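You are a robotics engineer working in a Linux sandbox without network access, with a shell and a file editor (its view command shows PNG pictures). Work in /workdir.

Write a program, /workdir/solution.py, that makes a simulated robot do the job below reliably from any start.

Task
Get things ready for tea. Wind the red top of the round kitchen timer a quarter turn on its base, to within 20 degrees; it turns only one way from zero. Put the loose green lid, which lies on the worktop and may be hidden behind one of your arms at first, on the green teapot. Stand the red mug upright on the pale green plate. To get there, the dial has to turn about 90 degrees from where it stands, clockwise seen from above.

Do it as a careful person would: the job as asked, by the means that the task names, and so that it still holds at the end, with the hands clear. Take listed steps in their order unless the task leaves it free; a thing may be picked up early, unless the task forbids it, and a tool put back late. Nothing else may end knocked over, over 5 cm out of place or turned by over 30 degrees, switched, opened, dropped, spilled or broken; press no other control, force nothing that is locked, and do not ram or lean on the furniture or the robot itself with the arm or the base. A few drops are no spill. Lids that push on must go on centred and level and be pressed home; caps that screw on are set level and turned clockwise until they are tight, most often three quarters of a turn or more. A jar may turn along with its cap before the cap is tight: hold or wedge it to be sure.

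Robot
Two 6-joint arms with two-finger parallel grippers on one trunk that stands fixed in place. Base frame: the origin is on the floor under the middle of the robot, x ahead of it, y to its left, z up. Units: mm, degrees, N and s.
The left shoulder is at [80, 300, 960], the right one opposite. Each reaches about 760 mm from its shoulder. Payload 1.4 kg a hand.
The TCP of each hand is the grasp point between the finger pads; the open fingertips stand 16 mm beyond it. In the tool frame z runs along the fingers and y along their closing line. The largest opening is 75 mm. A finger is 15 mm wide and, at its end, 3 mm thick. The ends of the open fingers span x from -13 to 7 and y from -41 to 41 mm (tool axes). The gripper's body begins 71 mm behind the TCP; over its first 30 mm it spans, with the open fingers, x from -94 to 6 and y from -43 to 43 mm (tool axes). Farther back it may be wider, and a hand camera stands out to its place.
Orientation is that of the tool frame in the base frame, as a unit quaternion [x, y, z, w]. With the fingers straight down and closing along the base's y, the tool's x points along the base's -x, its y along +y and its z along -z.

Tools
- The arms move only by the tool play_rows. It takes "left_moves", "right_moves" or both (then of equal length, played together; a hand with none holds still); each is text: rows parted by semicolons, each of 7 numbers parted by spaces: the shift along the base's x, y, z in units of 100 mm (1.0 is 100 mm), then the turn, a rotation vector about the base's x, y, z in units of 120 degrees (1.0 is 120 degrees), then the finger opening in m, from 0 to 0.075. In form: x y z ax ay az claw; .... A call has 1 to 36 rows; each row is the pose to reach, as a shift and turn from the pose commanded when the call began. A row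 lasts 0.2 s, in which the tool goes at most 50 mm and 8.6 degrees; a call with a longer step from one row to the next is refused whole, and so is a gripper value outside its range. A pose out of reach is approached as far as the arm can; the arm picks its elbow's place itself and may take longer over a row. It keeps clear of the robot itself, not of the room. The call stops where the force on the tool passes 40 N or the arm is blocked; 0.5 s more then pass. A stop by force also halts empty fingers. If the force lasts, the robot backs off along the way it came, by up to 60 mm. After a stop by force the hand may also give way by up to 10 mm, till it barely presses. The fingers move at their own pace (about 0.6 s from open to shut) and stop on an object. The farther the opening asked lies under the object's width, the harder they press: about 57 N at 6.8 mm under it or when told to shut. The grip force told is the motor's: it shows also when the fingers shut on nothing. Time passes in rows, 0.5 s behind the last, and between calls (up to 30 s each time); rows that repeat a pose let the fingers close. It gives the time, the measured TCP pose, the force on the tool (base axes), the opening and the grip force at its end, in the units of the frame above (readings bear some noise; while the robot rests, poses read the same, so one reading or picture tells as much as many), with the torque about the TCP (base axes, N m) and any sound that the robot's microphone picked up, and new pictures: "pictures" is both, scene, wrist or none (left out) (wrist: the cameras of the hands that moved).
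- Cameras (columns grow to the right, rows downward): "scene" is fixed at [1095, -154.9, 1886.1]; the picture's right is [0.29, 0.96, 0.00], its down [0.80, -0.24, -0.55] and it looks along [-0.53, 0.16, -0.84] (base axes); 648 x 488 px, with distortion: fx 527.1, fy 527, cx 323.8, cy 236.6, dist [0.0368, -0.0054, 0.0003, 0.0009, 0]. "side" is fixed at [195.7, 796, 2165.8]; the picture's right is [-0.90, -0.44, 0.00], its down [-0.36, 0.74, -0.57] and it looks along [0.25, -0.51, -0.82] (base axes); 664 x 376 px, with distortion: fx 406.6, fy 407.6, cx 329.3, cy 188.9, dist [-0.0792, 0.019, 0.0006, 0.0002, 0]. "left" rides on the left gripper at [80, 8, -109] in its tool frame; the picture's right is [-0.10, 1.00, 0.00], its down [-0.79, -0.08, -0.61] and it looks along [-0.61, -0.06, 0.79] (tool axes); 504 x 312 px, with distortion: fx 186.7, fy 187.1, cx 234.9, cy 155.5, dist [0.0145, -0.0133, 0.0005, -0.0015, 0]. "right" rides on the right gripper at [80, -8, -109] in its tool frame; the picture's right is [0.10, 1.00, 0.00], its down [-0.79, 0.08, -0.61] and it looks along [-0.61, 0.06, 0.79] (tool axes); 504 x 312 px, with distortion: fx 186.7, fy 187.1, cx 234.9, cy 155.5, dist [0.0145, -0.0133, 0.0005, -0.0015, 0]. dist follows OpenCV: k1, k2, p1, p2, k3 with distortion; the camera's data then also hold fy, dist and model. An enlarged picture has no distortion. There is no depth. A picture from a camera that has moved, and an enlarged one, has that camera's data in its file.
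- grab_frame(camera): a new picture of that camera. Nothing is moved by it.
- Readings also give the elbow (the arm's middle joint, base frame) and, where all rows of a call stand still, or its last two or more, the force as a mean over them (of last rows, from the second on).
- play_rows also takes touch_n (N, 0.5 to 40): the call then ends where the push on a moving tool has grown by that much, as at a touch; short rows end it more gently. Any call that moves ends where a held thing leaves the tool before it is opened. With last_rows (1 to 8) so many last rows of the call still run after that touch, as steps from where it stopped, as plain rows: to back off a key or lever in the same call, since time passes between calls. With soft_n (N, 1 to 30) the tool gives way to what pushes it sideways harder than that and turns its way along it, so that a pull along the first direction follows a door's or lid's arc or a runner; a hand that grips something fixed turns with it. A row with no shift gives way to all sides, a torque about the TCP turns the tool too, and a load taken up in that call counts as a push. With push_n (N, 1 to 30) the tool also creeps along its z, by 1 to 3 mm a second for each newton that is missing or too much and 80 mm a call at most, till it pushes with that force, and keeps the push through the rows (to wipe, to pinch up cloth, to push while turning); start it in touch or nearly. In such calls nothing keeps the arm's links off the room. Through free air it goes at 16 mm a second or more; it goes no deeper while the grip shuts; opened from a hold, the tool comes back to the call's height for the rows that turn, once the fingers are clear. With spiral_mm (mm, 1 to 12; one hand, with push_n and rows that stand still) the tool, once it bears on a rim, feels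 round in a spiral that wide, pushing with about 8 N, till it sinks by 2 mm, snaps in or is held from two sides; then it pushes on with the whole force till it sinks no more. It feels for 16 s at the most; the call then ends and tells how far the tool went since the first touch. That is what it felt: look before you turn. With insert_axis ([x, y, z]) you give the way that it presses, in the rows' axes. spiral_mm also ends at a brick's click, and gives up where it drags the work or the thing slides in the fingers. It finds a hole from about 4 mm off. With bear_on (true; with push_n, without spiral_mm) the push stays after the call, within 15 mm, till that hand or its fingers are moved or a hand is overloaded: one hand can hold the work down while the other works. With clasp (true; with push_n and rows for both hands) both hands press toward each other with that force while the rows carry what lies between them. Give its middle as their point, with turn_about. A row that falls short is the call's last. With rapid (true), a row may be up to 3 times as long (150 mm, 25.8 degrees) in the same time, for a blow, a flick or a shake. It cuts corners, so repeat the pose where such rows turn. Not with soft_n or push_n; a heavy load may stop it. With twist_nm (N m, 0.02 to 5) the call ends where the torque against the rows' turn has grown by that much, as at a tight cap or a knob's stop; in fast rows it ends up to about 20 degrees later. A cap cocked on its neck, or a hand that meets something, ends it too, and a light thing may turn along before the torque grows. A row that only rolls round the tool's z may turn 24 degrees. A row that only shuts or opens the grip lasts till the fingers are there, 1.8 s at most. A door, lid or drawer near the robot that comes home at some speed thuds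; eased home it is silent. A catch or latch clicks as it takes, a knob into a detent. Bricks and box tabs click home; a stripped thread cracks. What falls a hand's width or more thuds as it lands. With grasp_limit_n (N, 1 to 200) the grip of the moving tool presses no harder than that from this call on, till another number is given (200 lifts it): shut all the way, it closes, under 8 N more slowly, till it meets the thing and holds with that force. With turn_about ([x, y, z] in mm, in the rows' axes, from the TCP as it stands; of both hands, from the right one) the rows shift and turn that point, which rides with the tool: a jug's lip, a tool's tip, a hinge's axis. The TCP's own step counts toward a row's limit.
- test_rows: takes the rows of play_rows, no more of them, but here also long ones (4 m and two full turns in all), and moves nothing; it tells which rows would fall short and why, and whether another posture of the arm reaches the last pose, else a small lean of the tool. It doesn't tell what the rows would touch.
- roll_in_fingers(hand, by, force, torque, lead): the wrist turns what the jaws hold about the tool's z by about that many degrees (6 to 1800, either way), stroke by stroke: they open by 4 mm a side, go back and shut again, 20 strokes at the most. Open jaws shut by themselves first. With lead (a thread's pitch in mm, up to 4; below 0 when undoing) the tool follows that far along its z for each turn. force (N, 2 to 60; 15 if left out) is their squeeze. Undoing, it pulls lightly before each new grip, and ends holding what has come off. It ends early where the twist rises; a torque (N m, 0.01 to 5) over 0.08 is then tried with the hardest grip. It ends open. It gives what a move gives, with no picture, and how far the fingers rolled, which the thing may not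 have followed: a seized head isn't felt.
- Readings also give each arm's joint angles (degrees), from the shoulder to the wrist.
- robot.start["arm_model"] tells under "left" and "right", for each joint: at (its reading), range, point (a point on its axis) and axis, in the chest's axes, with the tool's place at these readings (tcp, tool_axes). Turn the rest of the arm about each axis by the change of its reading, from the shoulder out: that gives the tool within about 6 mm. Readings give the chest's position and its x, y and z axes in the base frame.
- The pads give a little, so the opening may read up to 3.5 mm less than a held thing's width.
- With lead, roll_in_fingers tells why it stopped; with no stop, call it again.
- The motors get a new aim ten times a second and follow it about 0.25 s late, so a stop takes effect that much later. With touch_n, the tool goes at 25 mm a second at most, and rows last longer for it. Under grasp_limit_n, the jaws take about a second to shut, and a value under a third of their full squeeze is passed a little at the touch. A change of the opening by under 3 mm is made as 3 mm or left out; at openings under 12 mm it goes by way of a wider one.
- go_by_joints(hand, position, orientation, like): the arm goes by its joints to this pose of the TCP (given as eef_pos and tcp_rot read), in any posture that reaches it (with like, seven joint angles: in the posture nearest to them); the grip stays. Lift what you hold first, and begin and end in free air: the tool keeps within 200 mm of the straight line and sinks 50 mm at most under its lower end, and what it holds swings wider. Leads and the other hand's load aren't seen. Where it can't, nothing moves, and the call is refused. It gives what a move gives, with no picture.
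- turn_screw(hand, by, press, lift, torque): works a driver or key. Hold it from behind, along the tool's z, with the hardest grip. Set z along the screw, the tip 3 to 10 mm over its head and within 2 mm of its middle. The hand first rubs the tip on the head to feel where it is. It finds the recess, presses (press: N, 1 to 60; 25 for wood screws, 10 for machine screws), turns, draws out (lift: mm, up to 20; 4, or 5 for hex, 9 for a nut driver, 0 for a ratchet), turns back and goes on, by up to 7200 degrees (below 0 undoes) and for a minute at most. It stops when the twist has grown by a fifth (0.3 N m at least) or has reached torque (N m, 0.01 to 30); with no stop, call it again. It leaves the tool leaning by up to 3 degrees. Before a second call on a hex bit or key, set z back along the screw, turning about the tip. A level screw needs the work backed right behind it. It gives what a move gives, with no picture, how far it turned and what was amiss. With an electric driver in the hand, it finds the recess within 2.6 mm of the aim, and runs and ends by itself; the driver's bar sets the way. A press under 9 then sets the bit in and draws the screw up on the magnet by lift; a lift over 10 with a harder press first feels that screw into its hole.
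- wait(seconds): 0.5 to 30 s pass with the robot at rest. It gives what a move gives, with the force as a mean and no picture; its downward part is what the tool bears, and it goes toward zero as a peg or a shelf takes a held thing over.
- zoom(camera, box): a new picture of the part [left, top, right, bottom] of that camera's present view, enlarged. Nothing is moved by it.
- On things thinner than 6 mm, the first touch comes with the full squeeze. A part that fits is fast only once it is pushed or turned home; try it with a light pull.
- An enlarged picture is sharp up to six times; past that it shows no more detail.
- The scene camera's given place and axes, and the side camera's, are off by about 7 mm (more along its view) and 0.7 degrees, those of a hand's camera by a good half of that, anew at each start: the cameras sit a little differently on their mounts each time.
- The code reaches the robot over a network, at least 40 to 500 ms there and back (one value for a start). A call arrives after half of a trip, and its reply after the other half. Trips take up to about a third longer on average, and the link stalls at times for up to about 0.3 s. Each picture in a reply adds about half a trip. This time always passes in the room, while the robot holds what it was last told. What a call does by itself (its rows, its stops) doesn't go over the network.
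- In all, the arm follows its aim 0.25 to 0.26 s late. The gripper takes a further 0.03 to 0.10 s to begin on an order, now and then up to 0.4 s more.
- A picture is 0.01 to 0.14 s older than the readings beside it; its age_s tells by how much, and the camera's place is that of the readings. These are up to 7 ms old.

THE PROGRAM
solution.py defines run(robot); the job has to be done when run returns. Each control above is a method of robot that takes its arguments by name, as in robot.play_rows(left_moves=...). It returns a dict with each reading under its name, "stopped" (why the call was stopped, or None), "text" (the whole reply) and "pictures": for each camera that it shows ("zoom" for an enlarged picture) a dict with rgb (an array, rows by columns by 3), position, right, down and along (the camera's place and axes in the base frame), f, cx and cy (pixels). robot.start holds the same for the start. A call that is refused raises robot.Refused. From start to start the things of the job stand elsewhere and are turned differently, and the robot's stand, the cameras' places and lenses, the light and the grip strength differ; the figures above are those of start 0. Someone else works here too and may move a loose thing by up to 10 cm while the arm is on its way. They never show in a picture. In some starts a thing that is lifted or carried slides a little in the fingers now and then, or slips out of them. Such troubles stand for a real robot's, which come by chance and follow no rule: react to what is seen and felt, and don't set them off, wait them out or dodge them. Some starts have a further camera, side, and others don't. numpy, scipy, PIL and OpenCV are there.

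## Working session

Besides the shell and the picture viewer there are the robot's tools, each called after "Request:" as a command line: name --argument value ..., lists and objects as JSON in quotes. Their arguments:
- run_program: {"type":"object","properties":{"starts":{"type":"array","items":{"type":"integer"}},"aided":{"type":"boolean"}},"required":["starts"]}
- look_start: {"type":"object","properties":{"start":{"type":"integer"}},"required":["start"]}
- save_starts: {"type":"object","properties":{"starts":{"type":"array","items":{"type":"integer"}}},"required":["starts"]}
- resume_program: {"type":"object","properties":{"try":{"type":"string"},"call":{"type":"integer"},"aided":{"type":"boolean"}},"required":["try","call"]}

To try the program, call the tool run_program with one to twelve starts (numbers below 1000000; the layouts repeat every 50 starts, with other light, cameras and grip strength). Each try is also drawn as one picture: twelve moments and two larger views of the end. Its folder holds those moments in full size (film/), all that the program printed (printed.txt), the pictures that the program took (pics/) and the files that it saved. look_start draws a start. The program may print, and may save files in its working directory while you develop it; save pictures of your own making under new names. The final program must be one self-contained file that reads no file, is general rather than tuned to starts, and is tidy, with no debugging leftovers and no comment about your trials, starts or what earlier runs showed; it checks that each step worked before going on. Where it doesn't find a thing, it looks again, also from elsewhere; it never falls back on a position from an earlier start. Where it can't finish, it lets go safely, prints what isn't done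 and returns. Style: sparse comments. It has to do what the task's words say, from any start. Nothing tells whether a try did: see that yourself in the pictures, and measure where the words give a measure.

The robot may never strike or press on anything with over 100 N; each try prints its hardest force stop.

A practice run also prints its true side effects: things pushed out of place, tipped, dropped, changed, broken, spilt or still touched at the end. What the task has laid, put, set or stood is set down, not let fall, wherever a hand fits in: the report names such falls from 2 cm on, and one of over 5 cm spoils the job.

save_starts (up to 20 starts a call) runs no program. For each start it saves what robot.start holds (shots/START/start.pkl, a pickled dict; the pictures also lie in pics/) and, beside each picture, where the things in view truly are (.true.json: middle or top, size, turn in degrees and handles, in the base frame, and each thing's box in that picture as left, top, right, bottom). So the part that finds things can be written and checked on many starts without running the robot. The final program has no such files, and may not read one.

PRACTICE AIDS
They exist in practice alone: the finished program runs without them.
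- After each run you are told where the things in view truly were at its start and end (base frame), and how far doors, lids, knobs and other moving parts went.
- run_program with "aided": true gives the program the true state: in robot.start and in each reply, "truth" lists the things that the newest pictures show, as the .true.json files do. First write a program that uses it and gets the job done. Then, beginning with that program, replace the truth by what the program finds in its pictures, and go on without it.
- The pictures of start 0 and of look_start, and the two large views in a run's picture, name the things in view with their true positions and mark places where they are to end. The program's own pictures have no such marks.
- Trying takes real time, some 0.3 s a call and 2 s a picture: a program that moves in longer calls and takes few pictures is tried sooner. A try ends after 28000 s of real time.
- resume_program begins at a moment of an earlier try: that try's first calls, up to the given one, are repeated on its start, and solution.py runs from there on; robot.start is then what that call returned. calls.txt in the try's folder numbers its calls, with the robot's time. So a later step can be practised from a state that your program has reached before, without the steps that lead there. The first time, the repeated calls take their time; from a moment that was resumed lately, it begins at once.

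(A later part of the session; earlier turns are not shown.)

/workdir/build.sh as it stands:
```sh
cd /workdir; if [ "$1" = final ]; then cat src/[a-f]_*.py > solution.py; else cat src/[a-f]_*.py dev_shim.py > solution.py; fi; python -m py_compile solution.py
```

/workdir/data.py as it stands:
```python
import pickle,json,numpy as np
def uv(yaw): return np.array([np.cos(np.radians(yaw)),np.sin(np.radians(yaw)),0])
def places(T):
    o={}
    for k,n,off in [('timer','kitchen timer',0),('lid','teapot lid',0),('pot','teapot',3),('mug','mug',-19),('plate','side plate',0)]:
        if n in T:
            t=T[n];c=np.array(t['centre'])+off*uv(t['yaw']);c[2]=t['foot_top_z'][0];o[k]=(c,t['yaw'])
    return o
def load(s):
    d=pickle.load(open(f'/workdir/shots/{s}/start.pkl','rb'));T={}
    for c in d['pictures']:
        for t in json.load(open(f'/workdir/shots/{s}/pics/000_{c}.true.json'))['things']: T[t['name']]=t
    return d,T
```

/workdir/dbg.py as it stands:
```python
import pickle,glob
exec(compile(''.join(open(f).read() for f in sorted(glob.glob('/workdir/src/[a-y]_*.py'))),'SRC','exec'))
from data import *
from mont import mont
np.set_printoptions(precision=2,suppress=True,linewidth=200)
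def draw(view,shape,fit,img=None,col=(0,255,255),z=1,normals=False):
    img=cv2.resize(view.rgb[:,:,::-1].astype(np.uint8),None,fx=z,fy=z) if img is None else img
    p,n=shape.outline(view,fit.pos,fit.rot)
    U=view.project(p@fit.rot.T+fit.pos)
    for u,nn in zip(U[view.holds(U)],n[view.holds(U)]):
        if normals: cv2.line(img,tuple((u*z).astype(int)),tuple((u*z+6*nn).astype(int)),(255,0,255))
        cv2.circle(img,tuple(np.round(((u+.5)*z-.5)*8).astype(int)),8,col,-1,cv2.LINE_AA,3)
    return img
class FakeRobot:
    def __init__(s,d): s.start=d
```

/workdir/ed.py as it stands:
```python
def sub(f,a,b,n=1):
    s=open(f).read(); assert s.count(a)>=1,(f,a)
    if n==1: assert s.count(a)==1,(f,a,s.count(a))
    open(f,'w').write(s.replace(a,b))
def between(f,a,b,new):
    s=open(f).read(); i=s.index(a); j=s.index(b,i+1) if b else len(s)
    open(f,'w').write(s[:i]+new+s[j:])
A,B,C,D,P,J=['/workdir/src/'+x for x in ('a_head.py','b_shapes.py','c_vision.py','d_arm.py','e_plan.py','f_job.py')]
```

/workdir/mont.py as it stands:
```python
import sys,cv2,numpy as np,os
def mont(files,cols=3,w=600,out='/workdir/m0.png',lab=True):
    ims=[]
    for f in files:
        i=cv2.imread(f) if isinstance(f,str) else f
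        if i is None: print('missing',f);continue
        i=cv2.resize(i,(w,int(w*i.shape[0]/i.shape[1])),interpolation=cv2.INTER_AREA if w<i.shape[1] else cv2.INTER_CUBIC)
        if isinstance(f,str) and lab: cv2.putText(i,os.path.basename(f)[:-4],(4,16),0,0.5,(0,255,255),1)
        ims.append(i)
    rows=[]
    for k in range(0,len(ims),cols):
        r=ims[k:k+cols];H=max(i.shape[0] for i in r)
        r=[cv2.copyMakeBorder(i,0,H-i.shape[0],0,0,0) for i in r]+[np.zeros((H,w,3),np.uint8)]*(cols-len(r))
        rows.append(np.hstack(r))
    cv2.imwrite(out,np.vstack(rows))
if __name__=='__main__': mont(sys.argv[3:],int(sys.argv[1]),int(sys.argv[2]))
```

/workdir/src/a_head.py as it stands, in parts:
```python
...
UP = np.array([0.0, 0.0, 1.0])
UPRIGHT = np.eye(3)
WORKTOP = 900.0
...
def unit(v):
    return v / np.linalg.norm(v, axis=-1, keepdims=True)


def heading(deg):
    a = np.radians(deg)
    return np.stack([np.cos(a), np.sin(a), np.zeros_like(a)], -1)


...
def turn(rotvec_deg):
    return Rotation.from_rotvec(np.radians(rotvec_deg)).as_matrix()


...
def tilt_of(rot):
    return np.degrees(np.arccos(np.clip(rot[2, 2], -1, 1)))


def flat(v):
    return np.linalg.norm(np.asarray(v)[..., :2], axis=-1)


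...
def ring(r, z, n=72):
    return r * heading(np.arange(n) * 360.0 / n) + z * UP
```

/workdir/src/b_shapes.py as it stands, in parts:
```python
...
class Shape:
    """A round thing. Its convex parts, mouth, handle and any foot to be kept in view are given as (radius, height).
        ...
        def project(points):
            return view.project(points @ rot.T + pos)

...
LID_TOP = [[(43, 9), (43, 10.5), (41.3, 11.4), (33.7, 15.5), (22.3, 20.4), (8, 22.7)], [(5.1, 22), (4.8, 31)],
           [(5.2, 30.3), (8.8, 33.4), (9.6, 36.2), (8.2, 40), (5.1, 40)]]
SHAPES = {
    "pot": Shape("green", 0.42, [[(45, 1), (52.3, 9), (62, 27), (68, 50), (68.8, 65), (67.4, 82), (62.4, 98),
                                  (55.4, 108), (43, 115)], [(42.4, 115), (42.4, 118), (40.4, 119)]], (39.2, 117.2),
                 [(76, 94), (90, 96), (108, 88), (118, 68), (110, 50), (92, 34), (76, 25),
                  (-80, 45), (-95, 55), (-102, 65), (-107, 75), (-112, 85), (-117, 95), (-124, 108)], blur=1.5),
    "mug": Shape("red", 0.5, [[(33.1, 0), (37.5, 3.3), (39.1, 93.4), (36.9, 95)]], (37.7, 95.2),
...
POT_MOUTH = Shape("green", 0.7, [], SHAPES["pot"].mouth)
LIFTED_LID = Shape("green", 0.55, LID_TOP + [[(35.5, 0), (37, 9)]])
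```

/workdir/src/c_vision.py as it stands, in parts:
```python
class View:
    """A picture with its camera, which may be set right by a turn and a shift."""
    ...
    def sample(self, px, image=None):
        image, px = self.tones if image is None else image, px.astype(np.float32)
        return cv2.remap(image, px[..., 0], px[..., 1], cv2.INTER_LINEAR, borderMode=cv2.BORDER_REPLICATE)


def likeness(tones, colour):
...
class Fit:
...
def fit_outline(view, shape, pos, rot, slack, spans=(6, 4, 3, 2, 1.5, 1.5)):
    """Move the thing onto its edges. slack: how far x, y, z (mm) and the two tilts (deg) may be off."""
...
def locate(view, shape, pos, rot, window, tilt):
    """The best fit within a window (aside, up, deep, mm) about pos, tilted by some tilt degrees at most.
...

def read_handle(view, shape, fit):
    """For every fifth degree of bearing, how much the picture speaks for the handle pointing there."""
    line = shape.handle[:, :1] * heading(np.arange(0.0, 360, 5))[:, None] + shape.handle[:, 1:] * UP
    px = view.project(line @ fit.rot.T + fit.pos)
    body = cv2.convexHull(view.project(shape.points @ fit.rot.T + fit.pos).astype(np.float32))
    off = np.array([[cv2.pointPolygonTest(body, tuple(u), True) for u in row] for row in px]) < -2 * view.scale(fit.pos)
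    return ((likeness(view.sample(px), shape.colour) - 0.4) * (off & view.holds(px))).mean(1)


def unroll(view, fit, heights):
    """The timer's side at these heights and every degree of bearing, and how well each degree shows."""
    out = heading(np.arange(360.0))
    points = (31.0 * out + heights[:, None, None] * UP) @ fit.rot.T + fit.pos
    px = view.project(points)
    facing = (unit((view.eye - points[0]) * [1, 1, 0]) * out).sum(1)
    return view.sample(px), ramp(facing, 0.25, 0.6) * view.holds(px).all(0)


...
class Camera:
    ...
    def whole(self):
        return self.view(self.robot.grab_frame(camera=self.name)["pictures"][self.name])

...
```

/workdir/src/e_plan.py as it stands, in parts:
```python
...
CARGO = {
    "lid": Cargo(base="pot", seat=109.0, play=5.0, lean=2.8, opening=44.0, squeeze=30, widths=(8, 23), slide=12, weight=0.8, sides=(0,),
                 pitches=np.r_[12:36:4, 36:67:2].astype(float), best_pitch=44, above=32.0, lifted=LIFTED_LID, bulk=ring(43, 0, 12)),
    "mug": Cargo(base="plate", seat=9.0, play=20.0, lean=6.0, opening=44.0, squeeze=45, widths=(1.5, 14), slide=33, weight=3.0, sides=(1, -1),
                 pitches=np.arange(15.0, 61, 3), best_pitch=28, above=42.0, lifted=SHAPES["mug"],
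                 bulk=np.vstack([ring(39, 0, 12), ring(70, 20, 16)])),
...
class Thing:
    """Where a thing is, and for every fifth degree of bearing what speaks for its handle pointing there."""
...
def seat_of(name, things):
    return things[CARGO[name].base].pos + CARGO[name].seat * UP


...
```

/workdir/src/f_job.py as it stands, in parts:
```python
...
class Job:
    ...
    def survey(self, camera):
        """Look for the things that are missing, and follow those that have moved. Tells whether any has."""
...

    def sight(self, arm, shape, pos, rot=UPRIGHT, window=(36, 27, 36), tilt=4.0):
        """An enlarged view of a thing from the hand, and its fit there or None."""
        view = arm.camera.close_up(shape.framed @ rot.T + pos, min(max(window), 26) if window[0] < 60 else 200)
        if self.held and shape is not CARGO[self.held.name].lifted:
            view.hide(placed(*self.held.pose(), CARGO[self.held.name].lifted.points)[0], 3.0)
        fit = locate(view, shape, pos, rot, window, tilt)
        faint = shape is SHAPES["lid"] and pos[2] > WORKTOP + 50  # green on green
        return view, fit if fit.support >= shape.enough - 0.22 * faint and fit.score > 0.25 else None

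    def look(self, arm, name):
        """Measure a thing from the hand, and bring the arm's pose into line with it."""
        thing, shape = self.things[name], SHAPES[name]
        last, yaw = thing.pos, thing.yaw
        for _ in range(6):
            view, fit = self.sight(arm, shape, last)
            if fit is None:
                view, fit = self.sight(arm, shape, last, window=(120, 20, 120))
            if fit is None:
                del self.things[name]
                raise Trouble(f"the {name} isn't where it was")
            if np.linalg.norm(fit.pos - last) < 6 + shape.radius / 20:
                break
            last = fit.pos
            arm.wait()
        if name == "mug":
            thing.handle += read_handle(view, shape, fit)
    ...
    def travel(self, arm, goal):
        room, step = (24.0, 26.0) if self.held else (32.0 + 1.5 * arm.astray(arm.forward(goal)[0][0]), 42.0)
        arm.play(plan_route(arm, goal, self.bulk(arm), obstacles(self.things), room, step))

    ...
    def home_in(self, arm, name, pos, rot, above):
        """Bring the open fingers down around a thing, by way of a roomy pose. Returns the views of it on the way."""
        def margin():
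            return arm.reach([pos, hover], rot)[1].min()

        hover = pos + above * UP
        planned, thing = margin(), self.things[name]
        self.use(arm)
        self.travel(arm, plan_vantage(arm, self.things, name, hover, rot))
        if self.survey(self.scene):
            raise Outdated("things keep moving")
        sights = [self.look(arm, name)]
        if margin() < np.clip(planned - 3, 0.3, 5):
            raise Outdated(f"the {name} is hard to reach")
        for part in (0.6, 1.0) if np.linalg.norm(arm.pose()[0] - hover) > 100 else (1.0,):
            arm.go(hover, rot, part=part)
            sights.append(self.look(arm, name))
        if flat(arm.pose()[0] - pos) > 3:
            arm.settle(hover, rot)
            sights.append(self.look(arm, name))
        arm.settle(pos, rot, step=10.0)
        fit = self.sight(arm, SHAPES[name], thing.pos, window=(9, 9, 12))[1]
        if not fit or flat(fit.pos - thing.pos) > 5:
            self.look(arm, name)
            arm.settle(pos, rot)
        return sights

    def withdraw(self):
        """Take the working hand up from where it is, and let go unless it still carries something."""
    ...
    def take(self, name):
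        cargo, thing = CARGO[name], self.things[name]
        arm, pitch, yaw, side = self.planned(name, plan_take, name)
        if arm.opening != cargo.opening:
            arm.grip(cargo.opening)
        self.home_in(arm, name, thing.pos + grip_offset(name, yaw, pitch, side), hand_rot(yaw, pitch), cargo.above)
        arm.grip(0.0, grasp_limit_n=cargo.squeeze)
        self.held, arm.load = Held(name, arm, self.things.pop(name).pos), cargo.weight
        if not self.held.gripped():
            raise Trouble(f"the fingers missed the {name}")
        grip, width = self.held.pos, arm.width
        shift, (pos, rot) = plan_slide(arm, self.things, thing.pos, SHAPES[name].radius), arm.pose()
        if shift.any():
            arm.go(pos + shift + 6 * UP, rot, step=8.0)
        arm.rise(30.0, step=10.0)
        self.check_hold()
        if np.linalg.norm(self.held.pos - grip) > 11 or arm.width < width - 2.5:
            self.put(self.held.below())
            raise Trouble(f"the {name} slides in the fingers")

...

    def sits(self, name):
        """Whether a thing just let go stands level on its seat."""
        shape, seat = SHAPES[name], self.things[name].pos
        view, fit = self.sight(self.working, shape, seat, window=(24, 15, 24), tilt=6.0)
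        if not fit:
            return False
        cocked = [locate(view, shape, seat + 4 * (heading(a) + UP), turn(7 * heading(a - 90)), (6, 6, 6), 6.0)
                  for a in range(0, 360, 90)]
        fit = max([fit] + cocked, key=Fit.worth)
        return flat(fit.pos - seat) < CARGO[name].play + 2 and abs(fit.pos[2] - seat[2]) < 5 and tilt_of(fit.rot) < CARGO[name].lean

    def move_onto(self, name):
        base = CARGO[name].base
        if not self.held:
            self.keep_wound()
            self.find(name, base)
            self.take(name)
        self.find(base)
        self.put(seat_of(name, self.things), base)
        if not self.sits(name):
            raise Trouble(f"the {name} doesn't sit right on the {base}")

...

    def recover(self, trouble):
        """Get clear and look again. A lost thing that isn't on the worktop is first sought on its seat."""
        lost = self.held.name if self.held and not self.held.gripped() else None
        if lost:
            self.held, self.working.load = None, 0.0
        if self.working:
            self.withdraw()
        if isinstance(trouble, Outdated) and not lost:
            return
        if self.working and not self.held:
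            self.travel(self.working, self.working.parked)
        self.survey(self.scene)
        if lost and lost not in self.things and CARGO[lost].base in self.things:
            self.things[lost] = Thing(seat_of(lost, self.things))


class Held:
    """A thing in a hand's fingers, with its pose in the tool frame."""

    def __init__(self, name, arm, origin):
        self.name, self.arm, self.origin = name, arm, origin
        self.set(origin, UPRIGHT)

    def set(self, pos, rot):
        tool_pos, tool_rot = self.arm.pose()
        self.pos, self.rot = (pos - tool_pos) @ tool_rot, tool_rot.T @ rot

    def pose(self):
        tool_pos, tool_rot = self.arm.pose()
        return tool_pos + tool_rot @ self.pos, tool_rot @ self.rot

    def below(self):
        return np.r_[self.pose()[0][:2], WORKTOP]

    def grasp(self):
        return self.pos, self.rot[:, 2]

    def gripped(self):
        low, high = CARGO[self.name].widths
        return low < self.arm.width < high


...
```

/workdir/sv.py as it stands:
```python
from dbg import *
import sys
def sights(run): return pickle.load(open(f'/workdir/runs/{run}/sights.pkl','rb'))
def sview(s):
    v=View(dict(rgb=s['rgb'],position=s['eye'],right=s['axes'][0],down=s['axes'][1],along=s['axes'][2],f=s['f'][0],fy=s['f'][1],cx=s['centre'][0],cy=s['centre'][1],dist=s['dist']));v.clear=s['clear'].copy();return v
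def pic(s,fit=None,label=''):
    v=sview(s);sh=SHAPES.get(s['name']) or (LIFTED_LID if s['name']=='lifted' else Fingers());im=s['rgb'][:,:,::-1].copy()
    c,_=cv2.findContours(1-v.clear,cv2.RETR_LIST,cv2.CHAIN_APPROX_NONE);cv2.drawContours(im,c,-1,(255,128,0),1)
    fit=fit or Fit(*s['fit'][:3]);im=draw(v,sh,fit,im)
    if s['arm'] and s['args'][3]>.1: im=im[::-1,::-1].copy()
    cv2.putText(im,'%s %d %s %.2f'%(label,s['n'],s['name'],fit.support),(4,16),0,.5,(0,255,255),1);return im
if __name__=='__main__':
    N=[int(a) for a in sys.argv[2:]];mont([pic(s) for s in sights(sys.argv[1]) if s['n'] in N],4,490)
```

```bash
cd /workdir && cat > e1.py <<'E'
from ed import *
sub(C,'''def read_handle(''','''def locate_cocked(view, shape, pos):
    """The best fit of a thing that lies on its seat, level or not."""
    turns = [UPRIGHT] + [turn(lean * heading(a + 4 * lean)) for lean in (8, 16) for a in range(0, 360, 72)]
    return max((locate(view, shape, pos + shape.middle - rot @ shape.middle + 0.2 * tilt_of(rot) * UP, rot, (15, 9, 18), 5.0)
                for rot in turns), key=Fit.worth)


def read_handle(''')
E
python e1.py; cat > t49.py <<'E'
from sv import *
import re,os
ims=[]
for f in sorted(glob.glob('runs/0[123]*/trace.txt')):
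    run=f.split('/')[1]
    if not os.path.exists(f'runs/{run}/sights.pkl'): continue
    L=[(int(l.split()[0]),l.split()[3],l.split()[4],l.split('|')[1].strip()) for l in open(f) if ' SITS ' in l and sys.argv[1] in l]
    if not L: continue
    try: S=sights(run)
    except Exception: continue
    for n,name,res,true in L:
        s=[s for s in S if s['n']==n and s['name']==name]
        if not s: continue
        s=s[0];v=sview(s);seat=s['args'][0];sh=SHAPES[name]
        a=locate(v,sh,seat,UPRIGHT,(24,15,24),6.0);b=locate_cocked(v,sh,seat);g=max(a,b,key=Fit.worth)
        ok=flat(g.pos - seat) < CARGO[name].play + 2 and abs(g.pos[2] - seat[2]) < 5 and tilt_of(g.rot) < CARGO[name].lean
        print(run,n,res,true,'|',(a.pos-seat).round(1),'%.1f %.2f'%(tilt_of(a.rot),a.support),'|',(b.pos-seat).round(1),'%.1f %.2f'%(tilt_of(b.rot),b.support),'OK' if ok else 'NO',flush=True)
E
export OMP_NUM_THREADS=1; python t49.py mug > o1.txt & python t49.py lid > o2.txt; wait; cat o2.txt | cut -c1-150; grep -c OK o1.txt; grep NO o1.txt
```

```text
022_start17 77 True true [-1.   1.7  0.5] 0 | [-0.9  2.6  1.1] 1.3 0.61 | [-1.   2.5  1.1] 1.2 0.60 OK
022_start27 112 True true [1.9 1.9 0.5] 0 | [ 1.5  2.  -0.3] 1.0 0.64 | [ 1.7  2.4 -1. ] 1.6 0.66 OK
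022_start4 138 True true [0.9 0.3 0.5] 0 | [0.6 1.5 0.7] 0.7 0.66 | [-0.2  1.2  1. ] 0.2 0.66 OK
022_start8 105 True true [-1.  -0.9  0.5] 0 | [-0.8  0.2 -0.8] 0.8 0.43 | [-1.3 -0.2 -0.5] 0.6 0.48 OK
027_start15 104 True true [2.5 1.4 0.5] 0 | [1.9 0.7 0.5] 0.8 0.62 | [1.9 0.9 0.3] 0.7 0.62 OK
027_start27 109 True true [2.9 0.9 0.5] 0 | [ 2.8  1.  -0.3] 0.7 0.59 | [ 4.6  2.5 -1.6] 1.2 0.62 OK
027_start29 73 True true [0.  1.7 0.5] 0 | [-0.3  0.7  0.1] 0.7 0.65 | [-0.3  0.7  0.1] 0.7 0.65 OK
027_start36 131 True true [0.4 1.5 0.5] 0 | [ 0.5 -0.2  0. ] 1.7 0.53 | [ 0.4 -0.2  0. ] 1.6 0.52 OK
027_start7 155 True true [2.1 0.9 0.5] 0 | [5.6 2.1 2.1] 0.8 0.66 | [5.6 2.1 2.1] 0.8 0.66 OK
028_start1 86 True true [ 1.2 -1.   0.5] 0 | [ 1.2 -1.6  0.7] 0.2 0.49 | [ 1.  -1.5  0.6] 0.3 0.50 OK
028_start16 83 True true [ 3.  -0.2  0.5] 0 | [3.  0.8 0.9] 1.2 0.67 | [2.9 0.8 0.9] 1.0 0.68 OK
028_start2 77 True true [-1.   0.2  0.5] 0 | [-0.9  0.3  0.6] 1.3 0.48 | [-1.   0.3  0.6] 1.1 0.47 OK
028_start3 82 True true [1.4 0.8 0.5] 0 | [ 2.1 -0.3  0.5] 0.6 0.65 | [ 2.5 -0.2  0.3] 0.7 0.67 OK
028_start36 75 True true [3.4 0.5 0.5] 0 | [ 2.6 -0.3  0.6] 1.0 0.65 | [ 3.3 -0.2  0.4] 1.4 0.66 OK
028_start5 98 True true [2.  2.7 0.5] 0 | [1.8 1.6 0. ] 0.2 0.71 | [ 2.3  1.8 -0.3] 0.4 0.72 OK
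028_start7 175 True true [2.1 0.9 0.5] 0 | [5.6 2.  1.3] 0.7 0.68 | [5.6 2.  1.3] 0.7 0.68 OK
029_start17 79 True true [ 1.  -2.3  0.5] 0 | [1.3 0.1 1. ] 1.3 0.74 | [1.4 0.1 1. ] 1.3 0.75 OK
029_start27 103 True true [1.9 1.9 0.5] 0 | [1.3 0.5 0.2] 0.6 0.60 | [ 0.6 -0.1  0.8] 0.9 0.65 OK
030_start10 93 True true [3.  0.  0.5] 0 | [1.8 0.9 0.4] 0.8 0.73 | [2.1 1.  0.3] 0.9 0.73 OK
030_start11 95 True true [2.  1.1 0.5] 0 | [2.3 0.9 0.1] 0.6 0.69 | [2.3 0.9 0.1] 0.6 0.71 OK
030_start12 76 True true [1.  0.2 0.5] 0 | [ 1.3 -0.2  0.5] 1.2 0.66 | [ 1.  -0.2  0.5] 0.9 0.68 OK
030_start13 107 True true [1.2 1.  0.5] 0 | [1.2 3.5 0.3] 1.0 0.59 | [ 1.7  4.3 -0.8] 1.1 0.59 OK
030_start14 92 True true [0.7 2.6 0.5] 0 | [1.4 2.6 0.1] 0.4 0.74 | [ 2.   2.9 -0.2] 0.8 0.74 OK
030_start18 70 True true [ 1.7 -0.1  0.5] 0 | [2.1 0.6 0.8] 0.7 0.70 | [2.1 0.5 0.9] 0.7 0.72 OK
030_start19 76 True true [0.8 1.  0.5] 0 | [0.6 3.3 0.3] 0.6 0.77 | [0.1 3.2 0.5] 0.3 0.78 OK
030_start27 85 True true [1.9 1.9 0.5] 0 | [1.5 2.3 0.3] 0.6 0.61 | [1.5 2.3 0.3] 0.6 0.62 OK
030_start6 73 True true [3.2 2.1 0.5] 0 | [1.1 1.1 0.3] 1.2 0.56 | [1.4 0.9 0.5] 1.4 0.59 OK
030_start9 77 True true [2.6 1.5 0.5] 0 | [2.3 2.1 0.8] 0.9 0.59 | [2.7 2.4 0.3] 1.0 0.61 OK
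032_start20 90 True true [3.  0.  0.5] 0 | [5.9 1.6 2.4] 1.8 0.66 | [6.3 1.7 2.3] 2.1 0.68 OK
032_start21 100 True true [2.4 3.  0.5] 0 | [ 2.2  2.1 -0.1] 1.0 0.67 | [ 2.6  2.3 -0.2] 1.1 0.67 OK
032_start22 92 True true [2.2 2.  0.5] 0 | [1.3 1.9 1. ] 0.6 0.68 | [1.3 1.8 1.1] 0.6 0.68 OK
032_start23 104 True true [ 3.2 -0.   0.5] 0 | [2.8 1.4 0.7] 2.0 0.72 | [3.  1.4 0.6] 2.1 0.76 OK
032_start24 91 True true [2.3 1.  0.5] 0 | [1.4 1.5 0.8] 0.5 0.70 | [2.1 1.7 0.5] 0.9 0.73 OK
032_start25 75 True true [2.  0.8 0.5] 0 | [2.4 2.1 0. ] 0.8 0.72 | [ 2.6  2.1 -0.2] 0.7 0.72 OK
032_start26 111 True true [2.3 1.9 0.5] 0 | [1.8 2.2 0.4] 0.8 0.60 | [1.6 2.2 0.3] 0.6 0.61 OK
032_start28 49 True true [0.1 2.7 0.5] 0 | [-0.3  2.3  0.6] 1.0 0.62 | [-0.2  2.3  0.6] 1.0 0.63 OK
032_start30 77 True true [1.6 2.  0.5] 0 | [1.7 1.3 0.7] 0.9 0.74 | [2.2 1.4 0.6] 1.2 0.75 OK
032_start31 78 True true [1.5 1.4 0.5] 0 | [ 2.1  0.9 -0.2] 0.8 0.65 | [ 2.   0.9 -0.2] 0.7 0.65 OK
032_start32 116 True true [0.8 0.6 0.5] 0 | [0.9 1.5 0.6] 0.5 0.64 | [0.9 1.4 0.6] 0.5 0.65 OK
032_start33 94 True true [ 3.4 -1.   0.5] 0 | [2.  0.2 1.1] 0.8 0.64 | [2.2 0.1 1.2] 1.0 0.66 OK
033_start0 73 True true [0.1 0.9 0.5] 0 | [1.3 1.2 0.4] 0.9 0.69 | [1.2 1.2 0.4] 0.8 0.68 OK
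033_start22 114 True true [ 1.8 -1.1  0.5] 0 | [ 1.6 -0.5  0.8] 0.9 0.65 | [ 1.6 -0.5  0.8] 0.9 0.65 OK
033_start28 77 True true [2.1 1.7 0.5] 0 | [2.2 0.7 0.9] 1.1 0.60 | [1.9 0.6 0.9] 0.8 0.61 OK
033_start34 83 True true [2.3 1.  0.5] 0 | [2.5 1.2 0. ] 1.1 0.68 | [ 3.   1.3 -0.1] 1.4 0.71 OK
033_start35 68 True true [ 1.9 -0.1  0.5] 0 | [ 1.6  0.9 -0.5] 0.8 0.62 | [ 2.4  1.  -0.6] 1.4 0.62 OK
033_start37 105 True true [1.8 0.8 0.5] 0 | [ 1.7  0.7 -0.7] 0.4 0.66 | [ 1.4  0.7 -0.8] 0.1 0.69 OK
033_start38 91 True true [-0.1  1.1  0.5] 0 | [ 0.6  1.8 -0.2] 1.4 0.67 | [ 0.5  1.8 -0.1] 1.3 0.67 OK
033_start39 80 True true [-1.1  1.2  0.5] 0 | [ 0.   0.9 -0.2] 0.6 0.46 | [-0.5  1.  -0.2] 0.9 0.49 OK
48
```

```bash
cd /workdir && cat > t50.py <<'E'
import re,glob,sys,numpy as np
np.set_printoptions(precision=1,suppress=True)
def vec(s): return np.array([float(x) for x in s.split()])
R={'lid':[],'mug':[]}
for f in sorted(glob.glob('runs/%s*/trace.txt'%sys.argv[1])):
    yaw=None;last=None
    for l in open(f):
        if 'plan_take' in l: name='mug' if abs(float(l.split(',')[-1].strip(' ]\n')))>.5 else 'lid'
        if 'plan_put' in l: yaw=np.radians(float(re.search(r'\[(.*)\]',l).group(1)))
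        m=re.search(r'look: to seat \[(.*?)\] \| true \[(.*?)\].*sup (.*)',l)
        if m: last=(vec(m.group(1)),vec(m.group(2)))
        m=re.search(r'SITS (\w+) True \| true \[(.*?)\]',l)
        if m and last and np.isfinite(last[1]).all():
            c,s=np.cos(yaw),np.sin(yaw);M=np.array([[c,s,0],[-s,c,0],[0,0,1]])
            R[m.group(1)].append(np.r_[M@(last[1]-last[0]),M@last[0],M@vec(m.group(2))])
for k,v in R.items():
    v=np.array(v);print(k,len(v),'true-est',v.mean(0)[:3],v.std(0)[:3],'est',v.mean(0)[3:6],v.std(0)[3:6],'final',v.mean(0)[6:],v.std(0)[6:])
print(np.array(R['lid'])[:,[0,1,2,3,4,6,7]])
E
python t50.py '03'
```

```text
lid 30 true-est [ 1.6  0.3 -1.4] [0.9 0.9 0.7] est [ 0.   0.3 21.8] [0.6 0.6 1.4] final [1.9 0.6 0.5] [1. 1. 0.]
mug 29 true-est [ 1.   0.4 -1.3] [1.2 1.1 3.7] est [ 0.1  0.6 21.2] [1.3 2.5 2.3] final [ 0.4  0.8 -2.5] [3.1 2.5 0. ]
[[ 1.6 -0.1 -1.6 -0.6 -0.1  2.9 -0.6]
 [ 0.7  0.4 -0.9  0.3 -0.5  2.2  0.7]
 [ 1.  -0.3 -1.1  1.  -0.1  1.  -0.1]
 [ 1.2  0.8 -1.   0.7  0.6  1.5  0.5]
 [ 1.8  1.4 -1.6 -0.6 -0.   1.4  2.3]
 [ 1.9  0.8 -1.9 -0.1 -0.3  1.6 -0.5]
 [ 1.8 -0.9 -2.  -1.   0.8  1.   0.8]
 [ 1.1 -0.3 -0.5  0.   0.9  2.3  1.4]
 [ 1.1 -0.2 -1.3  0.1  0.1  3.5  1.5]
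 [ 2.   0.4 -2.  -0.2  0.7  2.8  1.1]
 [ 1.8 -0.7 -1.8  0.2  0.3  2.9 -0.7]
 [ 2.5  1.1 -1.6 -0.1  1.2  3.3  1.9]
 [ 2.5 -0.1 -1.7 -1.   0.7  2.7  1.2]
 [ 2.7 -0.9 -2.1  0.4 -0.   3.1 -0.9]
 [ 2.4 -1.4 -2.1 -0.2  0.8  2.5  0.3]
 [ 0.7  0.2 -1.6  0.2 -0.6  2.1  0.4]
 [ 1.3  0.4 -1.4  0.4  1.1  2.6  1.4]
 [ 3.1  2.8 -2.2 -0.1  0.2  0.8  2.6]
 [ 2.5  1.  -1.6  0.6  0.3  2.1  1.5]
 [ 0.1  0.6 -0.7 -0.1  0.9  1.9  0.9]
 [ 1.1  0.6 -1.6  1.1  0.6  0.9  0.4]
 [ 3.5 -1.3 -2.8  0.6 -0.5  3.2 -1.6]
 [ 0.2  0.  -0.1  0.1  0.8  0.3  0.8]
 [ 1.9  0.4 -1.3 -0.2 -1.1  1.4 -1.6]
 [ 3.2  1.6 -2.6 -0.8 -0.5  2.5  1.1]
 [ 0.3  0.4 -0.4  0.  -0.4  2.4  0.6]
 [ 0.3 -0.1 -0.3 -0.1  1.   1.8 -0.7]
 [ 2.3  0.4 -2.  -0.4 -0.   1.9  0.4]
 [ 1.2  1.1 -0.4  1.   0.6  0.1  1.1]
 [ 0.8  0.8 -0.9 -0.6  0.4 -0.8  1.4]]
```

```bash
cd /workdir && cat > t51.py <<'E'
from sv import *
def truth(T,name,k,off=0):
    t=T[name];c=np.array(t['centre'])+off*heading(t['yaw']);c[2]-=t['size'][2]/2;return c
pairs=[]
for f in sorted(glob.glob('runs/03[023]*/sights.pkl')):
    S=pickle.load(open(f,'rb'))
    for a,b in zip(S,S[1:]):
        if a['name']=='lifted' and b['name']=='pot' and b['n']==a['n']+1 and 'teapot' in b['T']: last=(a,b)
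    pairs.append(last)
def ev(shape,mouth):
    out=[]
    for a,b in pairs:
        va,vb=sview(a),sview(b);fa=fit_outline(va,shape,a['fit'][0],a['fit'][1],[8,8,8,4,4],(3,2.5,2,1.5,1.5))
        p,r=b['fit'][:2];fb=fit_outline(vb,mouth,p+r@mouth.middle-mouth.middle,UPRIGHT,[8,8,8,1.5,1.5])
        est=fa.pos-(fb.pos+fb.rot@mouth.middle-mouth.middle+109*UP);true=truth(b['T'],'teapot lid',0)-truth(b['T'],'teapot',0,3)-109*UP
        h=unit((fa.pos-va.eye)*[1,1,0]);M=np.array([h,np.cross(UP,h),UP]);out.append(np.r_[M@(true-est),fa.support,fb.support,tilt_of(fa.rot)])
    out=np.array(out);return out.mean(0),out.std(0)[:3]
print('now',*ev(LIFTED_LID,POT_MOUTH))
print('top only',*ev(SHAPES['lid'],POT_MOUTH))
for sk in ([(36.5,0),(37.5,9)],[(35.5,-1),(37,9)],[(34.5,0),(36,9)],[(35.5,1),(37,9)]): print(sk,*ev(Shape('green',.55,LID_TOP+[sk]),POT_MOUTH))
for r in (38.7,): print(r,*ev(LIFTED_LID,Shape('green',.7,[],(r,117.2))))
for k in (1.014,): print(k,*ev(Shape('green',.55,[[(r*k,z*k) for r,z in p] for p in LID_TOP+[[(35.5,0),(37,9)]]]),POT_MOUTH))
E
python t51.py
```

```text
now [ 1.73  0.23 -1.49  0.74  0.97  0.38] [1.01 0.85 0.71]
top only [ 0.34  0.03 -0.94  0.63  0.97  1.44] [1.16 0.92 0.61]
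[(36.5, 0), (37.5, 9)] [ 0.67  0.15 -1.43  0.72  0.97  0.47] [1.16 0.83 0.71]
[(35.5, -1), (37, 9)] [ 1.29  0.21 -1.68  0.7   0.97  1.27] [1.32 0.84 0.82]
[(34.5, 0), (36, 9)] [ 1.53  0.14 -1.14  0.7   0.97  0.73] [1.31 0.97 0.63]
[(35.5, 1), (37, 9)] [ 0.98  0.03 -0.85  0.72  0.97  1.31] [1.35 0.97 0.66]
38.7 [ 0.03  0.23 -0.7   0.74  0.97  0.38] [1.04 0.85 0.64]
1.014 [-0.02  0.25 -0.81  0.74  0.97  0.41] [1.02 0.86 0.64]
```

```bash
cd /workdir && cat > e1.py <<'E'
from ed import *
sub(B,"(39.2, 117.2)","(38.7, 117.2)")
sub(J,'''        fit = locate(view, shape, pos, rot, window, tilt)
        faint = shape is SHAPES["lid"] and pos[2] > WORKTOP + 50  # green on green
''','''        fit = locate(view, shape, pos, rot, window, tilt)
        if seated:
            fit = max(fit, locate_cocked(view, shape, pos), key=Fit.worth)
        faint = seated and shape.colour == "green"  # against the teapot
''')
sub(J,"window=(36, 27, 36), tilt=4.0):","window=(36, 27, 36), tilt=4.0, seated=False):")
between(J,'''        for _ in range(6):
            view, fit = self.sight(arm, shape, last)''','''            if fit is None:
                del self''','''        for _ in range(6):
            view, fit = self.sight(arm, shape, last, seated=not thing.on_worktop)
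            if fit is None:
                view, fit = self.sight(arm, shape, last, window=(120, 20, 120))
''')
sub(J,"thing.pos, window=(9, 9, 12))[1]","thing.pos, window=(9, 9, 12), seated=not thing.on_worktop)[1]")
between(J,"    def sits(self, name):","    def move_onto(",'''    def sits(self, name):
        """Whether a thing just let go stands level on its seat."""
        cargo, seat = CARGO[name], self.things[name].pos
        fit = self.sight(self.working, SHAPES[name], seat, window=(24, 15, 24), seated=True)[1]
        return fit and flat(fit.pos - seat) < cargo.play + 2 and abs(fit.pos[2] - seat[2]) < 5 and tilt_of(fit.rot) < cargo.lean

''')
sub(J,"        if np.linalg.norm(self.held.pos - grip) > 11 or arm.width < width - 2.5:","        if thing.on_worktop and (np.linalg.norm(self.held.pos - grip) > 11 or arm.width < width - 2.5):")
E
python e1.py; grep -n "last = fit.pos" -B12 -A22 src/f_job.py | sed -n 1,50p
```

```text
119-        """Measure a thing from the hand, and bring the arm's pose into line with it."""
120-        thing, shape = self.things[name], SHAPES[name]
121-        last, yaw = thing.pos, thing.yaw
122-        for _ in range(6):
123-            view, fit = self.sight(arm, shape, last, seated=not thing.on_worktop)
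124-            if fit is None:
125-                view, fit = self.sight(arm, shape, last, window=(120, 20, 120))
126-            if fit is None:
127-                del self.things[name]
128-                raise Trouble(f"the {name} isn't where it was")
129-            if np.linalg.norm(fit.pos - last) < 6 + shape.radius / 20:
130-                break
131:            last = fit.pos
132-            arm.wait()
133-        if name == "mug":
134-            thing.handle += read_handle(view, shape, fit)
135-        if name == "pot":
136-            below = fit.pos + fit.rot @ POT_MOUTH.middle - POT_MOUTH.middle
137-            mouth = fit_outline(view, POT_MOUTH, below, UPRIGHT, [8, 8, 8, 1.5, 1.5])
138-            shape, fit = (POT_MOUTH, mouth) if mouth.support > POT_MOUTH.enough else (shape, fit)
139-        seen, lean = (fit.pos + fit.rot @ shape.middle, fit.rot[:, 2]), 1 if thing.on_worktop else 8
140-        off = arm.learn(*seen, thing.pos + shape.middle, lean)
141-        if off is not None and self.unmoved(name):
142-            arm.forget()
143-            off = arm.learn(*seen, thing.pos + shape.middle, lean)
144-        if off is not None:
145-            thing.pos = thing.pos + off
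146-        if off is not None or abs(wrap(thing.yaw - yaw)) > 25:
147-            raise Outdated(f"the {name} keeps moving")
148-        return view, fit
149-
150-    def planned(self, name, plan, *args):
151-        """A plan for getting at a thing. If there is none, the hands first measure how far off it truly is."""
152-        try:
153-            return plan(self.arms, self.things, *args)
```

```bash
cd /workdir && ls runs/033_start22/pics | head -30; cat > t52.py <<'E'
from dbg import *
import json,os
from PIL import Image
def covered(view,pos):
    inside,around=(view.sample(view.project(ring(r,z)+pos)[None])[0] for r,z in ((20,117),(55,108)))
    return np.median(inside[:,2])-np.median(around[:,2]),likeness(inside,'green').mean(),np.median(inside[:,2])
for d in sorted(glob.glob('runs/03[23]*')):
    L=[l for l in open(d+'/trace.txt') if 'confirm scene pot' in l and 'array' in l]
    import re
    l=L[-1];e=np.array(eval(re.search(r'array\((\[.*?\])\)',l).group(1)));t=np.array([float(x) for x in re.search(r'true \[(.*?)\]',l).group(1).split()]);pos=t+e
    F=sorted(glob.glob(d+'/pics/*_scene.png'));out=[]
    for f in (F[1],F[-1]):
        j=json.load(open(f[:-4]+'.json'));j['rgb']=np.array(Image.open(f).convert('RGB'));out.append(covered(View(j),pos))
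    print(d,np.array(out).ravel())
E
python t52.py
```

```text
000_left.json
000_left.png
000_right.json
000_right.png
000_scene.json
000_scene.png
000_side.json
000_side.png
003_zoom.json
003_zoom.png
007_zoom.json
007_zoom.png
008_scene.json
008_scene.png
009_zoom.json
009_zoom.png
010_zoom.json
010_zoom.png
011_zoom.json
011_zoom.png
012_zoom.json
012_zoom.png
013_zoom.json
013_zoom.png
016_scene.json
016_scene.png
017_zoom.json
017_zoom.png
019_zoom.json
019_zoom.png
runs/032_start20 [-0.74  1.    1.59  0.03  0.91  2.36]
runs/032_start21 [-0.87  1.    1.46 -0.02  0.98  2.3 ]
runs/032_start22 [-0.65  1.    1.75 -0.01  1.    2.43]
runs/032_start23 [-0.77  1.    1.5   0.05  1.    2.31]
runs/032_start24 [-0.78  0.98  1.59  0.04  1.    2.4 ]
runs/032_start25 [-0.5   1.    1.84 -0.    0.94  2.35]
runs/032_start26 [-0.4   1.    1.92  0.    0.97  2.34]
runs/032_start28 [-0.37  1.    1.92  0.05  0.34  2.33]
runs/032_start30 [-0.84  1.    1.56  0.03  1.    2.42]
runs/032_start31 [-0.87  1.    1.56 -0.    0.94  2.42]
runs/032_start32 [-0.85  1.    1.43 -0.    1.    2.28]
runs/032_start33 [-0.7   1.    1.64 -0.01  0.92  2.36]
runs/033_start0 [-0.76  0.99  1.57  0.01  1.    2.35]
runs/033_start22 [-0.67  1.    1.74  0.    0.95  2.43]
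runs/033_start28 [-0.37  1.    1.92  0.01  1.    2.3 ]
runs/033_start34 [-0.41  1.    2.01 -0.02  0.91  2.41]
runs/033_start35 [-0.86  1.    1.43 -0.    1.    2.29]
runs/033_start37 [-0.81  1.    1.53  0.04  0.95  2.38]
runs/033_start38 [-0.77  1.    1.53  0.05  1.    2.35]
runs/033_start39 [-0.84  1.    1.61 -0.01  0.92  2.43]
```

```bash
cd /workdir && cat > e1.py <<'E'
from ed import *
sub(C,'''def unroll(''','''def covered(view, pot):
    """Whether the teapot's mouth is as light as its shoulder, and so no longer a dark hollow."""
    mouth, shoulder = (view.sample(view.project(ring(r, z) + pot)[None])[0, :, 2] for r, z in ((20, 117), (55, 108)))
    return np.median(mouth) > np.median(shoulder) - 0.17


def unroll(''')
between(J,"    def recover(self, trouble):","class Held:",'''    def recover(self, trouble):
        """Get clear and look again. A lid that has slipped may lie on the teapot."""
        lost = self.held and not self.held.gripped()
        if lost:
            self.held, self.working.load = None, 0.0
        if self.working:
            self.withdraw()
        if isinstance(trouble, Outdated) and not lost:
            return
        if self.working and not self.held:
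            self.travel(self.working, self.working.parked)
        self.survey(self.scene)
        if not self.held and "pot" in self.things and covered(self.scene.whole(), self.things["pot"].pos):
            self.things["lid"] = Thing(seat_of("lid", self.things))


''')
E
python e1.py; sh build.sh; sed -n 55,58p runs/033_start22/calls.txt
```

```text
55 82.9 s play_rows
56 83.2 s zoom
57 88.4 s play_rows
58 89.5 s play_rows
```

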